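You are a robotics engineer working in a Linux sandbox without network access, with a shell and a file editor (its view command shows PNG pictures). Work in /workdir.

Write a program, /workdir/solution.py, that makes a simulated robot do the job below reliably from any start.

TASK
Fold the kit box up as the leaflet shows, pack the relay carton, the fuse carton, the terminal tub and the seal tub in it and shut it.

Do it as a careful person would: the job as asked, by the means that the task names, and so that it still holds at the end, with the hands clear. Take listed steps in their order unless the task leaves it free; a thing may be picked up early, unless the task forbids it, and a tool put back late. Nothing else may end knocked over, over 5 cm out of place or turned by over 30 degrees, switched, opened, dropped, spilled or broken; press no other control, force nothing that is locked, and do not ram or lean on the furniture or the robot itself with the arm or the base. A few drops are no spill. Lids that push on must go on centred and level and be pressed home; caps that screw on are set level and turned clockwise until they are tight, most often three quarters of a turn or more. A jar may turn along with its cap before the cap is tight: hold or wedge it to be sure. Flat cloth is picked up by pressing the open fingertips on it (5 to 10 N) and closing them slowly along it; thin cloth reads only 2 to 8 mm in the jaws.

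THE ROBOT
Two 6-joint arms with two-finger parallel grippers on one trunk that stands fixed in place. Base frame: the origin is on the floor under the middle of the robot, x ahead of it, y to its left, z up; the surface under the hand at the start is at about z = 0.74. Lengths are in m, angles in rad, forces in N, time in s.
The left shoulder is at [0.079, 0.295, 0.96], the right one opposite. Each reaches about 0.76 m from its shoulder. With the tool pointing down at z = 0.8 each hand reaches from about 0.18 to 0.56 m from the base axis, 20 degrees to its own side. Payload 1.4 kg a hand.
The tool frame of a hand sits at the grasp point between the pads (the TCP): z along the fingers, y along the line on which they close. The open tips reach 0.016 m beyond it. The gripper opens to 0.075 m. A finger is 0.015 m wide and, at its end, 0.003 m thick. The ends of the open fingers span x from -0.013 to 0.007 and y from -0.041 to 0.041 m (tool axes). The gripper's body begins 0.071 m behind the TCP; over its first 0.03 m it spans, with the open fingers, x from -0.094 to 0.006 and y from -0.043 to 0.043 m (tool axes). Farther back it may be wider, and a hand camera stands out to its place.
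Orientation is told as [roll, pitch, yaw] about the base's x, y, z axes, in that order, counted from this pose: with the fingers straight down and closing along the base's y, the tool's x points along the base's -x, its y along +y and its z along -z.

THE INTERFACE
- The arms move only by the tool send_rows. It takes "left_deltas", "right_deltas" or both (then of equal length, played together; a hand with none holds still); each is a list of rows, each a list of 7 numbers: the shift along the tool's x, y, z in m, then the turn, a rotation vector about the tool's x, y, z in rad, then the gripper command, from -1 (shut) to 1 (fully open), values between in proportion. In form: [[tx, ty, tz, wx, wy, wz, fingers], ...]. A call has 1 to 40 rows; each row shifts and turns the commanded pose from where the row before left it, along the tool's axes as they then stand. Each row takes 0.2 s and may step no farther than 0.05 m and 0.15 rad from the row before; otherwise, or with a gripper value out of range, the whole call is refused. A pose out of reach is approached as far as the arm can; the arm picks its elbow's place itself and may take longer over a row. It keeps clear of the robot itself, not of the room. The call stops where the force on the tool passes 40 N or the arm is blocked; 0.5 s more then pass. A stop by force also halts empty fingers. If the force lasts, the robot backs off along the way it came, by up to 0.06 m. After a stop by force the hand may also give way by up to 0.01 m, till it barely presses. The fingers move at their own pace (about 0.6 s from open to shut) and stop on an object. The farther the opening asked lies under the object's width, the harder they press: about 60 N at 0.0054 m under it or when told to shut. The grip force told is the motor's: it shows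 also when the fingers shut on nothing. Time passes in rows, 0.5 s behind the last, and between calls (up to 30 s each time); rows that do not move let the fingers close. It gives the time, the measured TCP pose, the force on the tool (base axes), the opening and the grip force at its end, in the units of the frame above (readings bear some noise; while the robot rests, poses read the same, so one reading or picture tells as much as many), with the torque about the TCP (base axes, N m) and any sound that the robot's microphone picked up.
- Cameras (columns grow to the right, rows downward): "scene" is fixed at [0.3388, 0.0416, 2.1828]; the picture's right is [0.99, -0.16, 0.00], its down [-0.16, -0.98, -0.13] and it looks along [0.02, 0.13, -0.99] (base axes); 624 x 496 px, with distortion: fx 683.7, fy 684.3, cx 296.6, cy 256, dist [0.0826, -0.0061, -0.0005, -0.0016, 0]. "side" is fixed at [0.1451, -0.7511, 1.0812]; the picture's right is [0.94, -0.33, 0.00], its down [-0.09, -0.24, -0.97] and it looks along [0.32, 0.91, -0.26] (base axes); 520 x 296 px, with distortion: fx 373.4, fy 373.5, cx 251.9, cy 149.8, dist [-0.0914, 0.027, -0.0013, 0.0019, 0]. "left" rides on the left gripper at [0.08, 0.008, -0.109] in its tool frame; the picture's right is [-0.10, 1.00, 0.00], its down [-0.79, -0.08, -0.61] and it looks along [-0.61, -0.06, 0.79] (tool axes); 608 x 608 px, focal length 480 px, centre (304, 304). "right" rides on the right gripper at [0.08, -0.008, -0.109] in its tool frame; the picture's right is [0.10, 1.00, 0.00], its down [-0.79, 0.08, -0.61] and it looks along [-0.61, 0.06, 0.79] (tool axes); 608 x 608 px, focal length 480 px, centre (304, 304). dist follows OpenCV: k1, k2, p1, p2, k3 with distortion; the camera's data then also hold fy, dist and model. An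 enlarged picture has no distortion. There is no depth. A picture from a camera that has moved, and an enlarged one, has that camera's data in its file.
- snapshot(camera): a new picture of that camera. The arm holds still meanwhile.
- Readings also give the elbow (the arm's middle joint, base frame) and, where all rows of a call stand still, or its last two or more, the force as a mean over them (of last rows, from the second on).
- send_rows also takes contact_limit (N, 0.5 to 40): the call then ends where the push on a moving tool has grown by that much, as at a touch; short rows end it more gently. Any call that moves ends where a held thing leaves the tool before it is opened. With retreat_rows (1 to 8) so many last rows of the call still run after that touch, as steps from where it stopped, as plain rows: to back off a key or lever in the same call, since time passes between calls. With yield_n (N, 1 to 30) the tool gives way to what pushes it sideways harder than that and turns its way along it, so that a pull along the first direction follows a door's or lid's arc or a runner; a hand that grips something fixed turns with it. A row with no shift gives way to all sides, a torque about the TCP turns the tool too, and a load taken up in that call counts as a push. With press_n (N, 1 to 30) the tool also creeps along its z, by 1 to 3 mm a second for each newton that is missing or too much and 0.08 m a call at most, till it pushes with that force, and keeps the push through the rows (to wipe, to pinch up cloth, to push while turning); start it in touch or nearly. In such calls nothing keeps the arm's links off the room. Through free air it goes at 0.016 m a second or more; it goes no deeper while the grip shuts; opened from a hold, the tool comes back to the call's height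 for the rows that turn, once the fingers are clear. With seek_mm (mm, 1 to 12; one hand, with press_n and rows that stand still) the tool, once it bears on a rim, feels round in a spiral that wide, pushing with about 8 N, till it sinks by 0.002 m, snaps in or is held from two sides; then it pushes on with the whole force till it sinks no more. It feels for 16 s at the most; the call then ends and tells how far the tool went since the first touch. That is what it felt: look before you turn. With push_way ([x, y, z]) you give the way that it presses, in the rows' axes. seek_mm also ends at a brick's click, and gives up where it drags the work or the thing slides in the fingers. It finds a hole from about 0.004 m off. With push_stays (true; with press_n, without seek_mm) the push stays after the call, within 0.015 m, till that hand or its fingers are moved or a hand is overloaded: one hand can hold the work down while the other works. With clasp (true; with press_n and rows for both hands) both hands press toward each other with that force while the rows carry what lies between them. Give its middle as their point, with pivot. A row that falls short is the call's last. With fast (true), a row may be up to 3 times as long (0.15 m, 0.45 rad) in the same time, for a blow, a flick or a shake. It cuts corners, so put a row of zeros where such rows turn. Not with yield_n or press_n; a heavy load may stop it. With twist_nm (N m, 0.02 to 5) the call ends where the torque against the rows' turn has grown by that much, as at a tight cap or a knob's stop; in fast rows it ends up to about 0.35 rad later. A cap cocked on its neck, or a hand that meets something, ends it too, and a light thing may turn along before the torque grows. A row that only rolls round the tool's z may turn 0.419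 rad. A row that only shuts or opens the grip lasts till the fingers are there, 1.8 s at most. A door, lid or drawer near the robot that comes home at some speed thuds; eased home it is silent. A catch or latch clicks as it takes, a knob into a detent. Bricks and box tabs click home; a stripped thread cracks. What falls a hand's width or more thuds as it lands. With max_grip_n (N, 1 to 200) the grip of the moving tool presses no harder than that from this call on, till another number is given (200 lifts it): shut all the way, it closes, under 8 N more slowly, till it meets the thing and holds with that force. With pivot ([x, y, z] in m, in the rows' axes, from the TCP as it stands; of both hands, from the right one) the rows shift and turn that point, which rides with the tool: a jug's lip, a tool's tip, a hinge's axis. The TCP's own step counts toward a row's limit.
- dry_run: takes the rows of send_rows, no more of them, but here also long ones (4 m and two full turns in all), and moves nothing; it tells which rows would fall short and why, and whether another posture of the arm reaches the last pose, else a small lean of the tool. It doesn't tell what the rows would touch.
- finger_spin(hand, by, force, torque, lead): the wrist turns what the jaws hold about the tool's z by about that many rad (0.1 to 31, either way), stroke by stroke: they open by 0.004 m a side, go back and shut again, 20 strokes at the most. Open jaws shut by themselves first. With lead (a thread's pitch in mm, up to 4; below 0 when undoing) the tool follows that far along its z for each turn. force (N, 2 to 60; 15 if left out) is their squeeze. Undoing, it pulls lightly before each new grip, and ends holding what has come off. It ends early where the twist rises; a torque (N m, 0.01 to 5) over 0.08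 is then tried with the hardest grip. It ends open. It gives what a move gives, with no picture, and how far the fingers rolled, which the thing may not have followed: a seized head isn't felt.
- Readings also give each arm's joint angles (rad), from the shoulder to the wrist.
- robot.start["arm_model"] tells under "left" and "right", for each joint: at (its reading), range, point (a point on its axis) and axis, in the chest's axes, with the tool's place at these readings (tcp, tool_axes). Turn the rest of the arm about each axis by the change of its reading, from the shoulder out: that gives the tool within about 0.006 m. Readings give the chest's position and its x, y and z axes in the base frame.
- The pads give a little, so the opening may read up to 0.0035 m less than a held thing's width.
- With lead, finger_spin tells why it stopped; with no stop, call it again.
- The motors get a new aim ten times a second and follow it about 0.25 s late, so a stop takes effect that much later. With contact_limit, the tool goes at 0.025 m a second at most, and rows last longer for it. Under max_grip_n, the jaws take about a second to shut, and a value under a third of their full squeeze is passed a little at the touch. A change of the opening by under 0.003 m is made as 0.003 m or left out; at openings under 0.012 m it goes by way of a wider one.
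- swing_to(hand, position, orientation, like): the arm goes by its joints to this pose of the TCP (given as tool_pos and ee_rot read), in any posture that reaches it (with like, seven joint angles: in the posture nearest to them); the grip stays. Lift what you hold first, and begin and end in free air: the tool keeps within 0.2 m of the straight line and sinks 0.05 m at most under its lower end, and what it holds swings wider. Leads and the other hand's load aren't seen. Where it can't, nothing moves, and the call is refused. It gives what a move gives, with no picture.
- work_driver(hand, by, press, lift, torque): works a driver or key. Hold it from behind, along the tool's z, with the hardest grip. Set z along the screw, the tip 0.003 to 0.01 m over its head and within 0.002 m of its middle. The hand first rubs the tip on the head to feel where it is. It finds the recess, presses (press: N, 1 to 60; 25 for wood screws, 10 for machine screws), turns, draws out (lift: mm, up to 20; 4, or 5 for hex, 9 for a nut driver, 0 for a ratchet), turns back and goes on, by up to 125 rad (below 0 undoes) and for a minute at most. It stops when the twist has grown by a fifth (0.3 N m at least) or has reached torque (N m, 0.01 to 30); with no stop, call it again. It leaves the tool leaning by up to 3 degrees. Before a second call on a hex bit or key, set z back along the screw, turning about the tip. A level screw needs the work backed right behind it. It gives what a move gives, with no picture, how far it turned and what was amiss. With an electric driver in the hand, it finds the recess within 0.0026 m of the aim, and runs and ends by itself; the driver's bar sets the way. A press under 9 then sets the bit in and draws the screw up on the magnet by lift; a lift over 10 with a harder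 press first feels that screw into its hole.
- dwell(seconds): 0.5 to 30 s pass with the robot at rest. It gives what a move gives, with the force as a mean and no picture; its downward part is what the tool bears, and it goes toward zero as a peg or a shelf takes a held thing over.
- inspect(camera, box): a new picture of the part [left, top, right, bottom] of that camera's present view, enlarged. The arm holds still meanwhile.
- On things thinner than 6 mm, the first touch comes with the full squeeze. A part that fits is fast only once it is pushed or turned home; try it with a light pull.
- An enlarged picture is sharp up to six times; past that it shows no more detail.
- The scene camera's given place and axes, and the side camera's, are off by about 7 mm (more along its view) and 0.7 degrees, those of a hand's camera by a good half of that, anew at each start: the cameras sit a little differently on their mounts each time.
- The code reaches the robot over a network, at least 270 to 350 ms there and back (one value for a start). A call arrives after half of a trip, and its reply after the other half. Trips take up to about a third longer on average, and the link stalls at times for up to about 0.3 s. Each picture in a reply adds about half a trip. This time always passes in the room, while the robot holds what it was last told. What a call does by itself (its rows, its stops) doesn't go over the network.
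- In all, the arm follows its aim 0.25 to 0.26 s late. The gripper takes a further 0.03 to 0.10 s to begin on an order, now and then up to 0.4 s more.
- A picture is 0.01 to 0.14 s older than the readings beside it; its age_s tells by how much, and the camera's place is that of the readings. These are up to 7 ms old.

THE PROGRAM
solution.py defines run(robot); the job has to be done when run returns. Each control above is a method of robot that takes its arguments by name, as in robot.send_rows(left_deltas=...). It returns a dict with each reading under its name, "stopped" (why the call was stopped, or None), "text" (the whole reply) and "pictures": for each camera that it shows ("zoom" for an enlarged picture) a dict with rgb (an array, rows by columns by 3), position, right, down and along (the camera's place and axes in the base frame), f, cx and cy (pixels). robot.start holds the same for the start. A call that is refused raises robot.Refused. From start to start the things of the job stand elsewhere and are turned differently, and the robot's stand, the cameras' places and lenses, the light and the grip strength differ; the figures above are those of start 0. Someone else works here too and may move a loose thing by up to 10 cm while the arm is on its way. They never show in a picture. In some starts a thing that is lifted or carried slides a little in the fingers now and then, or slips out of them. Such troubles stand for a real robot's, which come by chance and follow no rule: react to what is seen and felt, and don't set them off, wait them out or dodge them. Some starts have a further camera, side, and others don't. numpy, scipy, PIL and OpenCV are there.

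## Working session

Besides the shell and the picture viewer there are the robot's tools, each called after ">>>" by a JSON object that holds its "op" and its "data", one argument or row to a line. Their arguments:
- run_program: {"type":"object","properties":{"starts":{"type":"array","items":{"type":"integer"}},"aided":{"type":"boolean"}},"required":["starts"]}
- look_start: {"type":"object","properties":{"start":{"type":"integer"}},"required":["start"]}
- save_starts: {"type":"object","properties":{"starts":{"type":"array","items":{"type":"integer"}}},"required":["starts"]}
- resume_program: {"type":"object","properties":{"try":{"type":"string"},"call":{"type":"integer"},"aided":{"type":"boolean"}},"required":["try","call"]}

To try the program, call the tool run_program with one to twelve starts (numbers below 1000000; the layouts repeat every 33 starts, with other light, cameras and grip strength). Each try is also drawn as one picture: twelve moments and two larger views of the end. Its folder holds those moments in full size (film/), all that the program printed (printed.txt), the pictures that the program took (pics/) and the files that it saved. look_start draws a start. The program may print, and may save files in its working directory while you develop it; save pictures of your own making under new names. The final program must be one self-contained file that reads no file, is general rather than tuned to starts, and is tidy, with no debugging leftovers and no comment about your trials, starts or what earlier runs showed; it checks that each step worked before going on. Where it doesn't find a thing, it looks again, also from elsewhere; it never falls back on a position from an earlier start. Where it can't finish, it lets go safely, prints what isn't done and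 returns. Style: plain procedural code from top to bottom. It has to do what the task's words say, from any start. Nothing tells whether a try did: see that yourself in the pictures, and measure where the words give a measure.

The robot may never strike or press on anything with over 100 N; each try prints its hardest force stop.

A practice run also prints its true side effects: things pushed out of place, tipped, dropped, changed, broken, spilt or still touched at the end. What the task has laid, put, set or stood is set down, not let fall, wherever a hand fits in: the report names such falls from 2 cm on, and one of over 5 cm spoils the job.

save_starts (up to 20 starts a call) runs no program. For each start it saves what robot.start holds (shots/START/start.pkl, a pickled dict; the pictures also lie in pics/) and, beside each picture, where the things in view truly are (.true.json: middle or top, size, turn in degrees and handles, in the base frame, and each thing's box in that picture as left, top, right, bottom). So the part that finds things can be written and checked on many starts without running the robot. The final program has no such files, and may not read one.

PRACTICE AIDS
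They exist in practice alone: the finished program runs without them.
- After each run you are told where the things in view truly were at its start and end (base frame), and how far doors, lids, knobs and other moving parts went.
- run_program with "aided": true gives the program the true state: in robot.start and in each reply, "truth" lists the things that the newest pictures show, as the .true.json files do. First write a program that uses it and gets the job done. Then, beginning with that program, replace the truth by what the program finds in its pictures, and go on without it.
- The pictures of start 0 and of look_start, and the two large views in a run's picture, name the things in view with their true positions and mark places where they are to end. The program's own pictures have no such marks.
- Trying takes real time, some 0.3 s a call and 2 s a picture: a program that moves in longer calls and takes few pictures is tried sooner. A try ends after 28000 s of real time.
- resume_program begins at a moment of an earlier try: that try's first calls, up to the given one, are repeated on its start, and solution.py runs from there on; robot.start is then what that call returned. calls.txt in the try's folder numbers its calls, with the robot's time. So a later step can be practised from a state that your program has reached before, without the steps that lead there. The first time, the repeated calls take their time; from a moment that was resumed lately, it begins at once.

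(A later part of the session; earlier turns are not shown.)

```bash
cd /workdir; sed -n 1,520p dev/core.py
```

```text
import collections
import re
import types
import cv2
import numpy as np
from scipy.ndimage import map_coordinates
from scipy.spatial import cKDTree
from scipy.spatial.transform import Rotation

S = types.SimpleNamespace()
HANDS = ('left', 'right')
SIGN = {'left': -1, 'right': 1}
OTHER = {'left': 'right', 'right': 'left'}
UP = np.array([0, 0, 1.0])
TABLE = 0.74
MM = 0.001
DEG = np.pi / 180


class Unfinished(Exception):
    """A step could not be done."""


class Lost(Exception):
    """The box is not where, or not as, it was expected."""


# ---------------------------------------------------------------- poses

def sin(degrees):
    return np.sin(degrees * DEG)


def cos(degrees):
    return np.cos(degrees * DEG)


def rx(a):
    c, s = np.cos(a), np.sin(a)
    return np.array([[1, 0, 0], [0, c, -s], [0, s, c]])


def ry(a):
    c, s = np.cos(a), np.sin(a)
    return np.array([[c, 0, s], [0, 1, 0], [-s, 0, c]])


def rz(a):
    c, s = np.cos(a), np.sin(a)
    return np.array([[c, -s, 0], [s, c, 0], [0, 0, 1]])


def rotmat(v):
    return cv2.Rodrigues(np.array(v, float))[0]


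def rotvec(R):
    return Rotation.from_matrix(R).as_rotvec()


def frame(R=np.eye(3), p=(0, 0, 0)):
    M = np.eye(4)
    M[:3, :3], M[:3, 3] = R, p
    return M


def inv(M):
    return frame(M[:3, :3].T, -M[:3, :3].T @ M[:3, 3])


def apply(M, p):
    return np.asarray(p, float) @ M[:3, :3].T + M[:3, 3]


def shifted(M, d):
    return frame(M[:3, :3], M[:3, 3] + d)


def between(A, B, s):
    turn = rotvec(A[:3, :3].T @ B[:3, :3])
    return frame(A[:3, :3] @ rotmat(s * turn), A[:3, 3] + s * (B[:3, 3] - A[:3, 3]))


def apart(A, B):
    return np.linalg.norm(A[:3, 3] - B[:3, 3]), np.linalg.norm(rotvec(A[:3, :3].T @ B[:3, :3]))


def unit(v):
    return v / np.maximum(np.linalg.norm(v, axis=-1, keepdims=True), 1e-12)


def wrap(a):
    return (a + np.pi) % (2 * np.pi) - np.pi


# ---------------------------------------------------------------- the arms
# Joint angles count from "upper arm upright, forearm level, tool down", alike for both arms.

DOWN = np.diag([-1.0, 1, -1])
SHOULDER = {'left': np.array([0.06, 0.3, 0.96]), 'right': np.array([0.06, -0.3, 0.96])}
Q_LOW = np.array([-2.0, -1.535, -1.535, -3.106, -1.535, -2.059])
Q_HIGH = np.array([2.0, 2.059, 1.483, -0.035, 1.535, 2.059])
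UPPER, FORE = 0.264, np.hypot(0.245, 0.06)
WRIST_TO_TCP = np.array([-0.044, 0, -0.1663])
FRICTION_LAG = np.array([0.004, 0.013, 0.008, 0.005, 0.008, 0.006])
STIFFNESS = np.array([72.0, 75, 70, 8.7, 9, 9])
PLAY = 0.003
TIP = frame(p=(0.001, 0, 0.016))


def links(hand, q):
    """Tool pose, and a point and the axis of each joint."""
    R1 = rz(q[0])
    p2 = SHOULDER[hand] + R1 @ [0.02, 0, 0]
    p3 = p2 + R1 @ ry(q[1]) @ [0, 0, UPPER]
    p4 = p3 + R1 @ ry(q[1] + q[2]) @ [0.245, 0, 0.06]
    R4 = R1 @ ry(q[1] + q[2] + q[3])
    wrist = p4 + R4 @ [0, 0, -0.074]
    R6 = R4 @ rx(-q[4]) @ rz(-q[5])
    points = np.array([SHOULDER[hand], p2, p3, p4, wrist, wrist])
    axes = np.array([R1[:, 2], R1[:, 1], R1[:, 1], R1[:, 1], -R4[:, 0], -R6[:, 2]])
    return frame(R6 @ DOWN, wrist + R6 @ WRIST_TO_TCP), points, axes


def fk(hand, q):
    return links(hand, q)[0]


def ik(hand, M):
    R6 = M[:3, :3] @ DOWN
    w = M[:3, 3] - R6 @ WRIST_TO_TCP - SHOULDER[hand]
    q1 = np.arctan2(w[1], w[0])
    L = rz(-q1) @ R6
    pitch, side, roll = np.arctan2(L[0, 2], L[2, 2]), np.arcsin(np.clip(L[1, 2], -1, 1)), -np.arctan2(L[1, 0], L[1, 1])
    x, z = np.hypot(w[0], w[1]) - 0.02 + 0.074 * np.sin(pitch), w[2] + 0.074 * np.cos(pitch)
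    d = np.hypot(x, z)
    q2 = np.arctan2(x, z) - np.arccos(np.clip((UPPER ** 2 + d * d - FORE ** 2) / (2 * UPPER * d), -1, 1))
    elbow = np.arccos(np.clip((UPPER ** 2 + FORE ** 2 - d * d) / (2 * UPPER * FORE), -1, 1))
    q3 = np.pi - elbow - np.arctan2(0.245, 0.06)
    return np.array([q1, q2, q3, pitch - q2 - q3, side, roll])


def push_torques(hand, q, force):
    """The joint torques with which the fingertips push with this force."""
    M, points, axes = links(hand, q)
    return np.cross(axes, apply(M, TIP[:3, 3]) - points) @ force


def weight_torques(hand, q):
    M, points, axes = links(hand, q)
    centres = np.array([(points[1] + points[2]) / 2, (points[2] + points[3]) / 2, points[3], points[4],
                        apply(M, [-0.044, 0, -0.1])])
    loads = 9.8 * np.array([1.5, 1.0, 0.45, 0.35, 0.8])
    moments = [loads[max(j - 1, 0):] @ (centres[max(j - 1, 0):] - points[j]) for j in range(6)]
    return np.array([m[0] * a[1] - m[1] * a[0] for m, a in zip(moments, axes)])


# ---------------------------------------------------------------- the blank (mm; +y points to the lid)

def mirrored(outline):
    return [(-x, y) for x, y in outline[::-1]]


def both_halves(outline):
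    return outline + mirrored(outline)


CARD = 0.003
SIDE = [(86.5, -63.2), (129.3, -63.2), (129.3, 63.2), (86.5, 63.2)]
FRONT_EAR = [(89.3, -63.2), (89.3, -118), (117.3, -118), (127.2, -98.4), (127.2, -63.2)]
BACK_EAR = [(89.3, 63.2), (127.2, 63.2), (127.2, 93.8), (117.3, 113.4), (89.3, 113.4)]
WING = [(82.2, 116), (88.5, 117.3), (95.5, 121.8), (103, 129.7), (110, 141), (116.6, 154.2), (116.6, 212.5), (82.2, 226)]
SLOT = [(29.2, -61.3), (29.2, -56.8), (65.6, -56.8), (65.6, -61.3)]
PANELS = {  # parent, a point of the crease, its axis, outline
    'base': ('base', (0, 0), (0, 0), both_halves([(86.5, -66.5), (86.5, 66.5)])),
    'rside': ('base', (86.5, 0), (0, -1), SIDE),
    'lside': ('base', (-86.5, 0), (0, 1), mirrored(SIDE)),
    'rfe': ('rside', (0, -63.2), (-1, 0), FRONT_EAR),
    'lfe': ('lside', (0, -63.2), (-1, 0), mirrored(FRONT_EAR)),
    'rbe': ('rside', (0, 63.2), (1, 0), BACK_EAR),
    'lbe': ('lside', (0, 63.2), (1, 0), mirrored(BACK_EAR)),
    'front': ('base', (0, -66.5), (-1, 0), both_halves([(87.6, -109.5), (87.6, -71), (86.3, -66.5)])),
    'top': ('front', (0, -109.5), (-1, 0), both_halves([(83.4, -116.4), (83.4, -109.5)])),
    'inner': ('top', (0, -116.4), (-1, 0), both_halves([(29.9, -156.2), (31.8, -159.2), (62.8, -159.2),
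                                                        (64.9, -156.2), (80.5, -156.2), (83.4, -116.4)])),
    'back': ('base', (0, 66.5), (1, 0), both_halves([(86.2, 66.5), (86.2, 109.8)])),
    'lid': ('back', (0, 109.8), (1, 0), both_halves([(82.2, 109.8), (82.2, 232.7)])),
    'rwing': ('lid', (82.2, 0), (0, -1), WING),
    'lwing': ('lid', (-82.2, 0), (0, 1), mirrored(WING)),
    'flap': ('lid', (0, 232.7), (1, 0), both_halves([(77, 232.7), (65.5, 267.3)])),
}
NAMES = list(PANELS)
PARENT = [NAMES.index(p[0]) for p in PANELS.values()]
CREASE_AT = np.array([(*p[1], 0) for p in PANELS.values()]) * MM
CREASE_AXIS = np.array([(*p[2], 0) for p in PANELS.values()], float)
OUTLINES = [np.array(p[3]) * MM for p in PANELS.values()]
SLOTS = [np.array(SLOT) * MM, np.array(mirrored(SLOT)) * MM]
CARRIED_BY = np.zeros((len(NAMES), len(NAMES)))
for _i in range(1, len(NAMES)):
    CARRIED_BY[_i] = CARRIED_BY[PARENT[_i]]
    CARRIED_BY[_i, _i] = 1


def panel_frames(B, angles):
    """For each panel, the map from the flat blank to the room."""
    F = [B]
    for i in range(1, len(NAMES)):
        R = rotmat(CREASE_AXIS[i] * angles[i - 1])
        F.append(F[PARENT[i]] @ frame(R, CREASE_AT[i] - R @ CREASE_AT[i]))
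    return np.array(F)


def rim_points(step):
    panel, point, normal = [], [], []
    for i, outline in list(enumerate(OUTLINES)) + [(0, slot) for slot in SLOTS]:
        for a, b in zip(outline, np.roll(outline, -1, 0)):
            n = max(1, int(np.linalg.norm(b - a) / step))
            along = unit(b - a)
            for s in (np.arange(n) + 0.5) / n:
                panel.append(i)
                point.append([*(a + s * (b - a)), 0])
                normal.append([along[1], -along[0], 0])
    return np.array(panel), np.array(point), np.array(normal)


RIM_PANEL, RIM_POINT, RIM_NORMAL = rim_points(0.002)


def within(outline, xy):
    a, b = outline[None], np.roll(outline, -1, 0)[None]
    x, y = xy[:, :1], xy[:, 1:2]
    crossing = a[..., 0] + (b[..., 0] - a[..., 0]) * (y - a[..., 1]) / (b[..., 1] - a[..., 1] + 1e-15)
    return (((a[..., 1] > y) != (b[..., 1] > y)) & (x < crossing)).sum(1) % 2 == 1


def first_hit(F, eye, X):
    """Share of the way from the eye to each point at which card is met (inf: none)."""
    best = np.full(len(X), np.inf)
    for i, outline in enumerate(OUTLINES):
        o, d = apply(inv(F[i]), eye), (X - eye) @ F[i, :3, :3]
        low, high = outline.min(0), outline.max(0)
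        for z in (-CARD / 2, 0, CARD / 2):
            s = (z - o[2]) / (d[:, 2] + 1e-12)
            xy = o[:2] + s[:, None] * d[:, :2]
            k = np.nonzero((s > 0) & (s < best) & (xy > low).all(1) & (xy < high).all(1))[0]
            k = k[within(outline, xy[k])]
            if i == 0:
                k = k[~(within(SLOTS[0], xy[k]) | within(SLOTS[1], xy[k]))]
            best[k] = s[k]
    return best


# ---------------------------------------------------------------- what is estimated
# One Gaussian holds the box's pose, its fold angles, the scene camera's error and the arms' errors.

BOX, FOLDS, SCENE = slice(0, 6), slice(6, 20), slice(20, 26)
ARM = {'left': slice(26, 59), 'right': slice(59, 92)}
MOUNT, OFFSET, SAG, SLACK, LENS, WANDER = (slice(0, 6), slice(6, 12), slice(12, 15), slice(15, 21), slice(21, 27),
                                           slice(27, 33))
WANDER_SIGMA = 0.002


def start_estimate():
    mean, sigma = np.zeros(33), np.zeros(33)
    sigma[MOUNT] = [0.02, 0.02, 0.01, 0.01, 0.01, 0.005]
    sigma[OFFSET] = [0.02, 0.02, 0.02, 0.07, 0.04, 0.06]
    mean[SAG], sigma[SAG] = [0, 0.004, 0.008], [0.002, 0.003, 0.006]
    mean[SLACK], sigma[SLACK] = [0.003, 0.001, 0.001, 0.001, 0.002, 0.0015], 0.0012
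    sigma[LENS] = [0.003] * 3 + [0.006] * 3
    sigma[WANDER] = WANDER_SIGMA
    S.x = np.r_[0.4, 0, TABLE + CARD / 2, np.zeros(23), mean, mean]
    S.P = np.diag(np.r_[1, 1, 1e-4, 1e-3, 1e-3, 1, [0.003] * 14, [0.006] * 3 + [0.01] * 3, sigma, sigma] ** 2)


def box_pose(x=None):
    x = S.x if x is None else x
    return frame(rotmat([x[3], x[4], 0]) @ rz(x[5]), x[:3])


def fold(name):
    return S.x[5 + NAMES.index(name)] / DEG


def expect(name, degrees, doubt):
    """Forget what is known of a fold, and expect it about here."""
    i = 5 + NAMES.index(name)
    S.P[i, :] = S.P[:, i] = 0
    S.x[i], S.P[i, i] = degrees * DEG, (doubt * DEG) ** 2


def box_may_have_moved(shift, turn):
    for i, doubt in ((0, shift), (1, shift), (5, turn)):
        S.P[i, i] += doubt ** 2


def joint_errors(e, hand, q, slack):
    sag = np.r_[0, e[SAG], 0, 0] * weight_torques(hand, q)
    return e[OFFSET] + e[WANDER] + sag - e[SLACK] * slack


def mount(e):
    return frame(rotmat(e[MOUNT][3:]), e[MOUNT][:3])


def tool(hand, x=None):
    """Where the tool truly is."""
    e, q = (S.x if x is None else x)[ARM[hand]], S.q[hand]
    return mount(e) @ fk(hand, q + joint_errors(e, hand, q, S.slack[hand]))


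def tip(hand):
    """The tool's frame, moved to the middle between the fingertips."""
    return tool(hand) @ TIP


def joints_for(hand, M, slack=np.zeros(6)):
    """The joint readings that truly put the fingertips at M."""
    e = S.x[ARM[hand]]
    true = ik(hand, inv(mount(e)) @ M @ inv(TIP))
    return true - joint_errors(e, hand, true - e[OFFSET], slack)


def camera_pose(camera, picture, x):
    u, _, v = np.linalg.svd(np.stack([picture['right'], picture['down'], picture['along']], 1))
    told = frame(u @ v, picture['position'])
    if camera == 'scene':
        return told @ frame(rotmat(x[SCENE][3:]), x[SCENE][:3])
    lens = x[ARM[camera]][LENS]
    return tool(camera, x) @ CAMERA_ON_TOOL[camera] @ frame(rotmat(lens[3:]), lens[:3])


def camera_on_tool(side):
    along = unit(np.array([-0.6092, -0.0596 * side, 0.7908]))
    right = unit(np.cross([0, 0, 1], along)) * -1
    return frame(np.stack([right, np.cross(along, right), along], 1), [0.0801, 0.0078 * side, -0.1092])


CAMERA_ON_TOOL = {'left': camera_on_tool(1), 'right': camera_on_tool(-1)}


def camera_jacobian(camera, picture, x):
    C, J = camera_pose(camera, picture, x), np.zeros((6, len(x)))
    block = SCENE if camera == 'scene' else ARM[camera]
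    for i in range(block.start, block.stop):
        moved = x.copy()
        moved[i] += 1e-5
        D = camera_pose(camera, picture, moved)
        W = D[:3, :3] @ C[:3, :3].T
        J[:, i] = np.r_[D[:3, 3] - C[:3, 3], W[2, 1], W[0, 2], W[1, 0]] / 1e-5
    return J


def project(picture, C, X):
    c = (X - C[:3, 3]) @ C[:3, :3]
    z = np.maximum(c[..., 2], 1e-3)
    x, y = c[..., 0] / z, c[..., 1] / z
    if 'dist' in picture:
        k1, k2, p1, p2, k3 = picture['dist']
        r = np.minimum(x * x + y * y, 1.5)
        g = 1 + r * (k1 + r * (k2 + r * k3))
        x, y = x * g + 2 * p1 * x * y + p2 * (r + 2 * x * x), y * g + p1 * (r + 2 * y * y) + 2 * p2 * x * y
    return np.stack([picture['cx'] + picture['f'] * x, picture['cy'] + picture.get('fy', picture['f']) * y], -1) - 0.5


def fuse(H, residual):
    """Kalman update with residuals that are scaled to unit noise."""
    gain = S.P @ H.T @ np.linalg.inv(H @ S.P @ H.T + np.eye(len(H)))
    S.x = S.x + gain @ residual
    S.P = S.P - gain @ H @ S.P
    S.P = (S.P + S.P.T) / 2


# ---------------------------------------------------------------- pictures

def hues(camera, picture):
    """Smoothed picture, its log red/green and blue/green with the colour cast taken out, and its brightness."""
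    image = cv2.GaussianBlur(picture['rgb'].astype(np.float32), (0, 0), 0.8)
    red, blue = (np.log((image[..., k] + 4) / (image[..., 1] + 4)) for k in (0, 2))
    bench = (red < -0.13) & (red > -0.42) & (abs(blue + 0.17) < 0.2) & (image[..., 1] > 55)
    if bench.mean() > 0.08:
        S.cast[camera] = np.median(red[bench]) + 0.25, np.median(blue[bench]) + 0.18, np.median(image[..., 1][bench])
    cast = S.cast.get(camera, (0, 0, 100))
    return image, red - cast[0], blue - cast[1], image[..., 1] / cast[2]


def gripper_parts(width):
    """The gripper as convex lumps of points in the tool's frame."""
    def lump(xs, ys, zs):
        return np.array([(x, y, z) for x in xs for y in ys for z in zs], float)
    parts = [lump((-101, 7), (-44, 44), (-66, -92)), lump((-76, -12), (-32, 32), (-92, -200)),
             lump((-15, 100), (-22, 22), (-112, -140))]
    cuts = [(16, -5, 2.2), (-12, -30, 7), (-30, -46, 13), (-44, -62, 19), (-57, -96, 27), (-68, -98, 33)]
    for side in (-1, 1):
        inner = side * width / MM / 2
        for pair in zip(cuts, cuts[1:]):
            parts.append(np.vstack([lump((x, 7), (inner, inner + side * thick), (z,)) for z, x, thick in pair]))
    return [part * MM for part in parts]


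def hands_mask(camera, picture, C):
    mask = np.zeros(picture['rgb'].shape[:2], np.uint8)
    for hand in HANDS:
        parts = gripper_parts(S.now[hand + '_gripper_width'])
        for part in parts[:1] + parts[3:] if hand == camera else parts:
            X = apply(tool(hand), part)
            depth = (X - C[:3, 3]) @ C[:3, 2]
            if depth.min() > 0.01:
                hull = cv2.convexHull(project(picture, C, X).round().astype(np.int32))
                cv2.fillConvexPoly(mask, hull, 1)
                cv2.polylines(mask, [hull], True, 1, int(2 + 0.004 * picture['f'] / depth.mean()))
    return mask > 0


def sample(image, points):
    return map_coordinates(image, [points[..., 1], points[..., 0]], order=1, mode='nearest')


def card_mask(red, blue, light):
    return (red > 0.06) & (red < 0.5) & (blue < -0.15) & (blue > -0.75) & (light > 0.25)


def bench_mask(red, blue, light):
    return (abs(red + 0.25) < 0.14) & (abs(blue + 0.18) < 0.16) & (light > 0.5)


def card_edges(camera, picture, C):
    """Points, to a fraction of a pixel, where card meets bench, and the normals that point off the card."""
    image, red, blue, light = hues(camera, picture)
    card = card_mask(red, blue, light)
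    warm = (cv2.GaussianBlur(red, (0, 0), 0.7) > 0).astype(np.uint8)
    ys, xs = np.nonzero(warm - cv2.erode(warm, np.array([[0, 1, 0], [1, 1, 1], [0, 1, 0]], np.uint8)))
    smooth = cv2.GaussianBlur(np.clip(red, -0.25, 0.25), (0, 0), 1.3)
    n = -unit(np.stack([cv2.Sobel(smooth, -1, 1, 0)[ys, xs], cv2.Sobel(smooth, -1, 0, 1)[ys, xs]], 1))
    u = np.stack([xs, ys], 1) + 0.5 * n
    dull = (red < -0.08) & (np.hypot(red + 0.25, blue + 0.18) < 0.3)
    keep = ((sample(card * 1.0, u - 3 * n) > 0.5) & (sample(dull * 1.0, u + 3 * n) > 0.5) & (sample(dull * 1.0, u + 6 * n) > 0.5)
            & ~hands_mask(camera, picture, C)[ys, xs] & (u > 4).all(1) & (u < np.array(red.shape[::-1]) - 5).all(1))
    u, n = u[keep][::2], n[keep][::2]
    steps = np.arange(-3, 3.1, 0.5)
    profile = sample(image[..., 0] - image[..., 1] * np.exp(S.cast.get(camera, (0,))[0] - 0.25),
                     u[:, None] + steps[None, :, None] * n[:, None])
    share = ((profile - profile[:, -1:]) / np.maximum(profile[:, :1] - profile[:, -1:], 1)).clip(0, 1)
    return u + (0.5 * share.sum(1) - 3.25)[:, None] * n, n


def outline_in_view(picture, C, F):
    """The box's silhouette: points in the room, their panels, their pixels and their normals in the picture."""
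    eye, R = C[:3, 3], F[RIM_PANEL, :3, :3]
    X = np.einsum('nij,nj->ni', R, RIM_POINT) + F[RIM_PANEL, :3, 3]
    N, Z = np.einsum('nij,nj->ni', R, RIM_NORMAL), R[:, :, 2]
    view = eye - X
    X = X - Z * (CARD / 2 * np.sign((view * Z).sum(1) * (view * N).sum(1)))[:, None]
    along = np.cross(Z, N)
    out = unit(np.cross(along, view))
    out *= np.sign((out * N).sum(1))[:, None]
    u = project(picture, C, X)
    size = np.array(picture['rgb'].shape[1::-1])
    k = np.nonzero((u > -80).all(1) & (u < size + 80).all(1) & (-view @ C[:3, 2] > 0.03))[0]
    k = k[np.isinf(first_hit(F, eye, X[k] + 0.0005 * out[k]))]
    n = unit(project(picture, C, X[k] + MM * along[k]) - u[k])[:, ::-1] * [1, -1]
    n *= np.sign(((project(picture, C, X[k] + MM * out[k]) - u[k]) * n).sum(1))[:, None]
    return X[k], RIM_PANEL[k], u[k], n


def edge_rows(picture, C, F, X, panel, n, J_camera):
    """How far each edge point moves along its normal with each estimated figure."""
    g = np.stack([((project(picture, C, X + 1e-5 * e) - project(picture, C, X)) * n).sum(1) / 1e-5 for e in np.eye(3)], 1)
    H = -np.c_[g, np.cross(X - C[:3, 3], g)] @ J_camera
    H[:, BOX] = np.c_[g, np.cross(X - F[0, :3, 3], g)]
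    for i in range(1, len(NAMES)):
        arm = X - apply(F[i], CREASE_AT[i])
        H[:, 5 + i] = CARRIED_BY[panel, i] * (np.cross(arm, g) @ (F[i, :3, :3] @ CREASE_AXIS[i]))
    return H


def match_view(camera, picture, edges, x, reaches):
    """Pull the estimate onto the edges of one picture. Gives it, its covariance and the share of edges explained."""
    points, normals = edges
    prior = np.linalg.inv(S.P + 1e-14 * np.eye(len(x)))
    J_camera = camera_jacobian(camera, picture, x)
    info, good = prior, np.zeros(len(points))
    for reach in reaches:
        C, F = camera_pose(camera, picture, x), panel_frames(box_pose(x), x[FOLDS])
        X, panel, u, n = outline_in_view(picture, C, F)
        if len(X) < 5 or len(points) < 5:
            return x, S.P, 0.0
        pixel = picture['f'] * MM / ((X - C[:3, 3]) @ C[:3, 2])
        bend = 2 * max(reach, 3) * np.median(pixel)
        far, k = cKDTree(np.c_[u, bend * n]).query(np.c_[points, bend * normals])
        miss = ((points - u[k]) * n[k]).sum(1)
        scale = np.maximum(reach * pixel[k], 1.0)
        near = far < 2.5 * scale + 1.5 * pixel[k] + 0.2 * bend
        H = edge_rows(picture, C, F, X, panel, n, J_camera)[k]
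        noise = (0.4 ** 2 + (0.25 * pixel[k]) ** 2 + (0.15 * scale) ** 2) * (4 + 4 * pixel[k])
        step = np.zeros(len(x))
        for _ in range(3):
            good = near / (1 + ((miss - H @ step) / scale) ** 2) ** 2
            info = prior + (H.T * (good / noise)) @ H
            step = np.linalg.solve(info, (H.T * (good / noise)) @ miss + prior @ (S.x - x))
        x = x + step
    P = np.linalg.inv(info)
    return x, (P + P.T) / 2, good.mean()


def absorb(camera, picture, wary=1):
    """Update the estimate from a picture's edges; the less sure it is, the farther and the more often they are sought."""
    C, F = camera_pose(camera, picture, S.x), panel_frames(box_pose(), S.x[FOLDS])
    edges = card_edges(camera, picture, C)
    X, panel, _, n = outline_in_view(picture, C, F)
    if len(X) < 20 or len(edges[0]) < 40:
        return False
    H = edge_rows(picture, C, F, X, panel, n, camera_jacobian(camera, picture, S.x))
    doubts = np.sqrt(((H @ S.P) * H).sum(1)) * ((X - C[:3, 3]) @ C[:3, 2]) / picture['f'] / MM
    reach = np.clip(2.5 * np.percentile(doubts, 70), 5, 20) * wary
    reaches = list(np.geomspace(reach, 1.0, int(3.5 * np.log(reach)))) + [0.8, 0.8]
    best = match_view(camera, picture, edges, S.x, reaches)
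    for _ in range(int(reach / 3)):
        if best[2] < 0.72:
            guess = S.rng.multivariate_normal(S.x, S.P, check_valid='ignore')
            best = max(best, match_view(camera, picture, edges, guess, reaches), key=lambda match: match[2])
```

```bash
cd /workdir; sed -n 520,900p dev/core.py
```

```text
            best = max(best, match_view(camera, picture, edges, guess, reaches), key=lambda match: match[2])
    S.last_fit = best[2], len(edges[0]), reach  #dev
    if best[2] > 0.4:
        S.x, S.P = best[:2]
    return best[2] > 0.4


def take(camera):
    reply = S.robot.snapshot(camera=camera)
    note(reply)
    return reply['pictures'][camera]


def take_close(centre, radius):
    """An enlarged picture from the scene camera of the place about a point."""
    whole = S.scene
    C = camera_pose('scene', whole, S.x)
    u = project(whole, C, np.asarray(centre, float))
    half = radius * whole['f'] / np.linalg.norm(centre - C[:3, 3])
    size = np.array(whole['rgb'].shape[1::-1])
    half = np.minimum(half * size / size.min(), size / 2)
    u = np.clip(u, half, size - half)
    reply = S.robot.inspect(camera='scene', box=[int(v) for v in np.r_[u - half, u + half]])
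    note(reply)
    return reply['pictures']['zoom']


def plan_view(picture, centre, radius, step):
    """The scene picture's pixels for a square of the bench, and its points; rows run along y and columns along x."""
    ticks = np.arange(-radius, radius, step)
    X = np.stack([*np.meshgrid(centre[0] + ticks, centre[1] + ticks), np.full((len(ticks),) * 2, TABLE)], -1)
    return project(picture, camera_pose('scene', picture, S.x), X).astype(np.float32), X


def survey(picture):
    """Find the bare bench, its front edge and the foot of the leaflet's stand."""
    step = 0.003
    _, red, blue, light = hues('scene', picture)
    u, X = plan_view(picture, (0.45, 0), 0.6, step)

    def plan(mask):
        return (cv2.remap(mask.astype(np.float32), u, None, cv2.INTER_LINEAR) > 0.5).astype(np.uint8)
    bench = plan(bench_mask(red, blue, light))
    room = cv2.distanceTransform(cv2.medianBlur(bench, 3), cv2.DIST_L2, 5) * step
    S.spots = X[::7, ::7][room[::7, ::7] > 0.045]
    share = plan(bench_mask(red, blue, light) & (light > 0.65)).mean(0)
    rise = np.convolve(np.minimum(share, 0.6 * share.max()), [1] * 13 + [-1] * 13, 'same') * (X[0, :, 0] < 0.45)
    S.edge = X[0, rise.argmax(), 0] - step / 2
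    pale = plan((abs(red - 0.05) < 0.14) & (blue > -0.25) & (light > 1.0)) * ((X[..., 0] > 0.38) & (abs(X[..., 1]) < 0.45))
    pale = cv2.morphologyEx(cv2.morphologyEx(pale, cv2.MORPH_CLOSE, np.ones((3, 3))), cv2.MORPH_OPEN, np.ones((3, 3)))
    count, labels, stats, _ = cv2.connectedComponentsWithStats(pale)
    if count > 1 and stats[1:, cv2.CC_STAT_AREA].max() > 700:
        board = X[labels == 1 + stats[1:, cv2.CC_STAT_AREA].argmax()]
        turns = np.arange(-40, 41) * DEG
        depths = [board @ rz(turn)[:, 0] for turn in turns]
        R = rz(turns[np.argmax([(depth < depth.min() + 0.012).sum() for depth in depths])])
        behind, along = (board @ R)[:, :2].T
        S.stand = frame(R, R @ [behind.min(), along[behind < behind.min() + 0.035].min(), TABLE])


def stand_gaps(points):
    """How far points are from the leaflet's stand, whose board leans back from its foot."""
    behind, along, up = apply(inv(S.stand), points).T
    return np.hypot(np.maximum(-along, 0), np.maximum(0.45 * up - 0.89 * behind, 0))


def evidence(camera, picture):
    """Lines of sight past the box: the eye, their ends, whether they show card or bench, and the area (mm2) of each."""
    C = camera_pose(camera, picture, S.x)
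    _, red, blue, light = hues(camera, picture)
    pixel = picture['f'] * MM / np.linalg.norm(S.x[:3] - C[:3, 3])
    stride, free = int(3 * pixel) + 1, ~hands_mask(camera, picture, C)
    card, bench = (cv2.erode((mask & free).astype(np.uint8), np.ones((int(5 * pixel) | 1,) * 2))[::stride, ::stride] > 0
                   for mask in (card_mask(red - 0.06, blue + 0.1, light), bench_mask(red, blue, light)))
    v, u = np.nonzero(card | bench)
    rays = np.c_[(np.c_[u, v] * stride + 0.5 - [picture['cx'], picture['cy']]) / picture['f'], np.ones(len(u))] @ C[:3, :3].T
    ends = C[:3, 3] + rays * (TABLE - C[2, 3]) / np.minimum(rays[:, 2:], -0.01)
    near = (np.linalg.norm(ends - S.x[:3], axis=1) < 0.45) & (stand_gaps(ends) > 0.01) & (ends[:, 0] > S.edge - 0.1)
    return C[:3, 3], ends[near], card[v, u][near], (stride / pixel) ** 2


def contradiction(x, eye, ends, card, area):
    """The area (mm2) that shows card where an estimate has bench, or bench where it has card."""
    return area * (np.isfinite(first_hit(panel_frames(box_pose(x), x[FOLDS]), eye, ends)) != card).sum()


def guess_folds(names, sights):
    """Try each of these folds at all angles, and expect it where the picture contradicts it least."""
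    for name in names * min(len(names), 2):
        costs = {}
        for degrees in (fold(name), *range(0, 121, 8)):
            x = S.x.copy()
            x[5 + NAMES.index(name)] = degrees * DEG
            costs[degrees] = contradiction(x, *sights) + 2 * abs(degrees - fold(name))
        expect(name, min(costs, key=costs.get), 6)


def look(camera, *doubtful):
    """Update the estimate from a new picture, if it can be made to agree with that. Gives whether it can."""
    picture = take_close(apply(box_pose(), [0, 0.05, 0]), 0.24) if camera == 'scene' else take(camera)
    x, P = S.x.copy(), S.P.copy()
    for wary in (1, 2):
        if absorb(camera, picture, wary) and contradiction(S.x, *evidence(camera, picture)) < 150 * wary:
            return True
        S.x, S.P = x.copy(), P.copy()
        if wary == 1:
            guess_folds(doubtful, evidence(camera, picture))
            S.P[FOLDS, FOLDS] += np.diag(np.where(abs(S.x[FOLDS]) > 5 * DEG, 3 * DEG, 0) ** 2)
            box_may_have_moved(0.005, 0.04)
            if camera in ARM:
                S.P[ARM[camera], ARM[camera]][WANDER, WANDER] += np.eye(6) * 0.006 ** 2
    return False


def look_before(hand):
    """Look at the box with a hand's camera before that hand touches it."""
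    if not look(hand):
        raise Lost()


def search_box(turn):
    """Search the whole bench for the box as it is folded, turned by up to so many degrees from where it was."""
    step, half, picture = 0.003, 95, take('scene')
    _, red, blue, light = hues('scene', picture)
    vote = card_mask(red, blue, light) * 1.0 - ((red < -0.12) & (light > 0.4))
    u, X = plan_view(picture, (0.42, 0), 0.66, step)
    votes = cv2.remap(vote.astype(np.float32), u, None, cv2.INTER_LINEAR)
    votes[stand_gaps(X.reshape(-1, 3)).reshape(votes.shape) == 0] = 0
    eye, best = np.array(picture['position']), (-np.inf,)
    for yaw in S.x[5] + np.arange(-turn, turn, 3) * DEG:
        shape = np.zeros((2 * half + 1,) * 2, np.float32)
        for F, outline in zip(panel_frames(frame(rz(yaw), S.x[:3]), S.x[FOLDS]), OUTLINES):
            points = apply(F, np.c_[outline, np.zeros(len(outline))]) - eye
            shadow = eye + points * (TABLE - eye[2]) / points[:, 2:] - S.x[:3]
            cv2.fillPoly(shape, [(shadow[:, :2] / step + half).round().astype(np.int32)], 1)
        shape = 2 * shape - cv2.dilate(shape, np.ones((11, 11)))
        _, score, _, where = cv2.minMaxLoc(cv2.matchTemplate(votes, shape / abs(shape).sum(), cv2.TM_CCORR))
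        best = max(best, (score, *X[where[1] + half, where[0] + half, :2], wrap(yaw)))
    for i, value, doubt in zip((0, 1, 5), best[1:], (0.02, 0.02, 0.1)):
        S.P[i, :] = S.P[:, i] = 0
        S.x[i], S.P[i, i] = value, doubt ** 2


def absorb_fingertips(hand, picture):
    """Tie the hand camera to the open fingertips that it sees."""
    image = cv2.GaussianBlur(picture['rgb'].astype(np.float32).max(2), (0, 0), 0.8)
    rows, residual = [], []
    for side in (-1, 1):
        corner = np.array([0.0063, side * (S.now[hand + '_gripper_width'] / 2 + 0.0011), 0.0154])

        def pixel(lens):
            return project(picture, CAMERA_ON_TOOL[hand] @ frame(rotmat(lens[3:]), lens[:3]), corner)
        lens = S.x[ARM[hand]][LENS]
        left, top = (pixel(np.zeros(6)) - [60, 55]).astype(int)
        window = image[top:top + 130, left:left + 120]
        level = (np.percentile(window, 8) + np.percentile(window, 70)) / 2
        dark = cv2.morphologyEx((window < level).astype(np.uint8), cv2.MORPH_OPEN, np.ones((3, 3)))
        _, labels, stats, _ = cv2.connectedComponentsWithStats(dark)
        ys, xs = np.nonzero(labels == 1 + stats[1:, cv2.CC_STAT_AREA].argmax())
        if not 5 < ys.min() < 110 or not 15 < (ys == ys.min() + 20).sum() < 40:
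            return False
        seen = np.array([left + xs[ys < ys.min() + 4].mean(), top + ys.min()])
        H = np.zeros((2, len(S.x)))
        H[:, ARM[hand]][:, LENS] = np.stack([(pixel(lens + 1e-5 * e) - pixel(lens)) / 1e-5 for e in np.eye(6)], 1)
        rows.append(H / 0.6)
        residual.append((seen - pixel(lens)) / 0.6)
    H, residual = np.vstack(rows), np.concatenate(residual)
    if residual @ np.linalg.solve(H @ S.P @ H.T + np.eye(4), residual) > 25:
        return False
    fuse(H, residual)
    return True


# ---------------------------------------------------------------- moving

def told_pose(reply, hand):
    return frame(Rotation.from_euler('xyz', reply[hand + '_ee_rot']).as_matrix() @ DOWN, reply[hand + '_tool_pos'])


def note(reply):
    """Take over the readings of a reply."""
    if 'left_tool_pos' not in reply:
        return
    S.now = reply
    S.heard += reply.get('heard') or ''
    for hand in HANDS:
        q = ik(hand, told_pose(reply, hand))
        moved = q - S.q[hand]
        S.q[hand] = q
        S.slack[hand] = np.clip(S.slack[hand] + moved / PLAY, -1, 1)
        keep = np.exp(-abs(moved).sum() / 0.5)
        i = np.arange(len(S.x))[ARM[hand]][WANDER]
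        S.x[i] *= keep
        S.P[i, :] *= keep
        S.P[:, i] *= keep
        S.P[i, i] += (1 - keep ** 2) * WANDER_SIGMA ** 2


def begin(robot):
    S.robot, S.now, S.scene = robot, robot.start, robot.start['pictures']['scene']
    S.rng, S.cast, S.heard = np.random.default_rng(0), {}, ''
    S.items, S.stand, S.edge = {}, frame(p=(9, 0, TABLE)), 0
    S.calibrated = {hand: False for hand in HANDS}
    S.aim = {hand: told_pose(robot.start, hand) for hand in HANDS}
    S.q = {hand: ik(hand, S.aim[hand]) for hand in HANDS}
    S.slack = {hand: np.zeros(6) for hand in HANDS}
    S.goal, S.width = {}, {hand: 75 for hand in HANDS}
    start_estimate()


def play(aims, rest=0, **options):
    """Send each hand through its list of (commanded tool pose, opening). Gives why it was stopped, if it was."""
    tracks = {hand: [] for hand in aims}
    count = max(len(steps) for steps in aims.values())
    steps = {hand: [(S.aim[hand], 0)] + aims[hand] + aims[hand][-1:] * (count - len(aims[hand])) for hand in aims}
    for k in range(count):
        gaps = [apart(steps[hand][k][0], steps[hand][k + 1][0]) for hand in aims]
        n = int(max(max(d / 0.048, a / 0.14) for d, a in gaps)) + 1
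        for hand in aims:
            (A, _), (B, width) = steps[hand][k:k + 2]
            tracks[hand] += [(between(A, B, (i + 1) / n), width) for i in range(n)]
    tracks = {hand: track + track[-1:] * rest for hand, track in tracks.items()}
    for first in range(0, len(next(iter(tracks.values()))), 40):
        rows = {}
        for hand, track in tracks.items():
            rows[hand + '_deltas'] = []
            for M, width in track[first:first + 40]:
                D = inv(S.aim[hand]) @ M
                rows[hand + '_deltas'].append([float(v) for v in (*D[:3, 3], *rotvec(D[:3, :3]), width / 37.5 - 1)])
                S.aim[hand], S.width[hand] = M, width
        reply = S.robot.send_rows(**rows, **options)
        note(reply)
        for hand, track in tracks.items():
            lag = ik(hand, S.aim[hand]) - S.q[hand]
            way = np.array([ik(hand, M) for M, _ in track[first:first + 40]])
            S.slack[hand] = np.where(np.ptp(way, axis=0) > 0.03, np.clip(lag / FRICTION_LAG * 2, -1, 1), S.slack[hand])
        stopped = reply['stopped'] or ''
        left_over = {hand: [(S.aim[hand], S.width[hand])] for hand in HANDS}
        for hand in HANDS:
            if stopped or hand + ' hand out of reach' in reply['text']:
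                S.aim[hand] = told_pose(reply, hand)
        if 'left the tool' in stopped:
            row = first + int(re.search(r'row (\d+)', stopped).group(1))
            left_over.update({hand: track[row - 1:] for hand, track in tracks.items()})
            return play(left_over, **options)
        if stopped or 'out of reach' in reply['text']:
            return stopped or 'out of reach'
    return None


Step = collections.namedtuple('Step', 'pose width force', defaults=[np.zeros(3)])


def present(hand):
    return S.goal.get(hand, Step(tip(hand), S.width[hand]))


def follow(paths, speed=0.15, turn=0.6, rest=1, **options):
    """Lead the fingertips along straight lines through the given steps, making up for the joints' friction and give."""
    count = max(len(path) for path in paths.values())
    corners = {hand: [present(hand)] + path + path[-1:] * (count - len(path)) for hand, path in paths.items()}
    dense = {hand: [] for hand in paths}
    for k in range(count):
        seconds = 0
        for A, B in (c[k:k + 2] for c in corners.values()):
            far, angle = apart(A.pose, B.pose)
            seconds = max(seconds, far / speed, angle / turn, np.linalg.norm(B.force - A.force) / 20,
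                          abs(B.width - A.width) / 100)
        n = int(seconds / 0.2) + 1
        for hand, c in corners.items():
            A, B = c[k:k + 2]
            dense[hand] += [Step(between(A.pose, B.pose, s), A.width + s * (B.width - A.width), A.force + s * (B.force - A.force))
                            for s in np.arange(1, n + 1) / n]
    aims = {}
    for hand, path in dense.items():
        before, lead, aims[hand] = joints_for(hand, corners[hand][0].pose), S.slack[hand].copy(), []
        for step in path:
            q = joints_for(hand, step.pose)
            lead = np.clip(lead + (q - before) / 0.002, -1, 1)
            give = push_torques(hand, q, step.force) / STIFFNESS
            aims[hand].append((fk(hand, q + give + lead * (FRICTION_LAG + S.x[ARM[hand]][SLACK])), np.clip(step.width, 0, 75)))
            before = q
        S.goal[hand] = path[-1]
    stopped = play(aims, rest, **options)
    if stopped:
        for hand in paths:
            del S.goal[hand]
    return stopped


def settle(hands, tolerance=0.0008, rounds=5):
    """Nudge the joints until the fingertips rest at their goals. Gives the largest distance left."""
    for k in range(rounds + 1):
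        misses = {hand: apart(tip(hand), present(hand).pose)[0] for hand in hands}
        aims = {}
        for hand in hands:
            if misses[hand] > tolerance:
                need = joints_for(hand, present(hand).pose, S.slack[hand]) - S.q[hand]
                lag = ik(hand, S.aim[hand]) - S.q[hand]
                way = np.sign(need)
                unstick = np.clip(0.8 * FRICTION_LAG - way * lag, 0, 1.6 * FRICTION_LAG) + (1 - way * S.slack[hand]) * S.x[ARM[hand]][SLACK]
                aims[hand] = [(fk(hand, S.q[hand] + lag + need + way * unstick * (abs(need) > 0.0015)), S.width[hand])]
        if not aims or k == rounds:
            return max(misses.values())
        play(aims, 1)


def set_grip(hand, width, **options):
    S.goal[hand] = present(hand)._replace(width=width)
    return play({hand: [(S.aim[hand], width)]}, **options)


def attitude(camera, lean_to=0.0, lean=0.0):
    """Fingers down with the hand camera towards one bearing, then the hand leant towards another (degrees)."""
    axis = np.array([-np.sin(lean_to * DEG), np.cos(lean_to * DEG), 0])
    return rotmat(axis * lean * DEG) @ rz((camera - 180) * DEG) @ DOWN


def place_of(x, y, yaw):
    return frame(rz(yaw * DEG), [x, y, TABLE])


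def box_place():
    return place_of(S.x[0], S.x[1], S.x[5] / DEG)


def at(x, y, z, R):
    """A fingertip pose over the box: mm in the box's axes, z above the bench."""
    return box_place() @ frame(R, np.array([x, y, z]) * MM)


def hand_points(M, width):
    """Points spread over the gripper with its fingertips at M."""
    shares = np.array([0, 0.25, 0.5])[:, None, None, None]
    lumps = [(part[None] + shares * (part[:, None] - part[None])).reshape(-1, 3) for part in gripper_parts(width * MM)]
    return apply(M @ inv(TIP), np.vstack(lumps))


def room_gap(points):
    """How far these points stay from the leaflet's stand and from the robot's body."""
    body = np.hypot(np.maximum(points[:, 0] - 0.16, 0), np.maximum(points[:, 2] - 0.87, 0))
    return min(stand_gaps(points).min(), body.min())


def joint_room(hand, M):
    """How far (rad) the arm is from its nearest limit with the fingertips at M."""
    q = joints_for(hand, M)
    return min((q - Q_LOW).min(), (Q_HIGH - q).min(), q[2] + 1.05)


def travel(hand, *goals, speed=0.18):
    """Go along straight lines, turning the hand the way round that the wrist allows."""
    path, before = [], present(hand)
    for goal in goals:
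        A, B = joints_for(hand, before.pose), joints_for(hand, goal.pose)
        for s in (1 / 3, 2 / 3) if abs(A - B).max() > 1 else ():
            halfway = frame(fk(hand, A + s * (B - A))[:3, :3], between(before.pose, goal.pose, s)[:3, 3])
            path.append(Step(halfway, before.width + s * (goal.width - before.width)))
        path.append(goal)
        before = goal
    follow({hand: path}, speed, 0.7)


def withdraw(*hands):
    """Take hands back to the robot, out of the way and out of the view from above."""
    for hand in hands:
        goal = frame(attitude(-SIGN[hand] * 110), [0.2, -SIGN[hand] * 0.31, TABLE + 0.18])
        M, width, _ = present(hand)
        raised = shifted(M, UP * max(TABLE + 0.1 - M[2, 3], 0))
        while joint_room(hand, raised) < 0 and apart(raised, M)[0] < 0.12:
            raised = shifted(raised, 0.01 * unit(SHOULDER[hand] - raised[:3, 3]))
        if apart(M, goal)[0] > 0.01:
            travel(hand, Step(raised, width), Step(goal, 75), speed=0.22)
```

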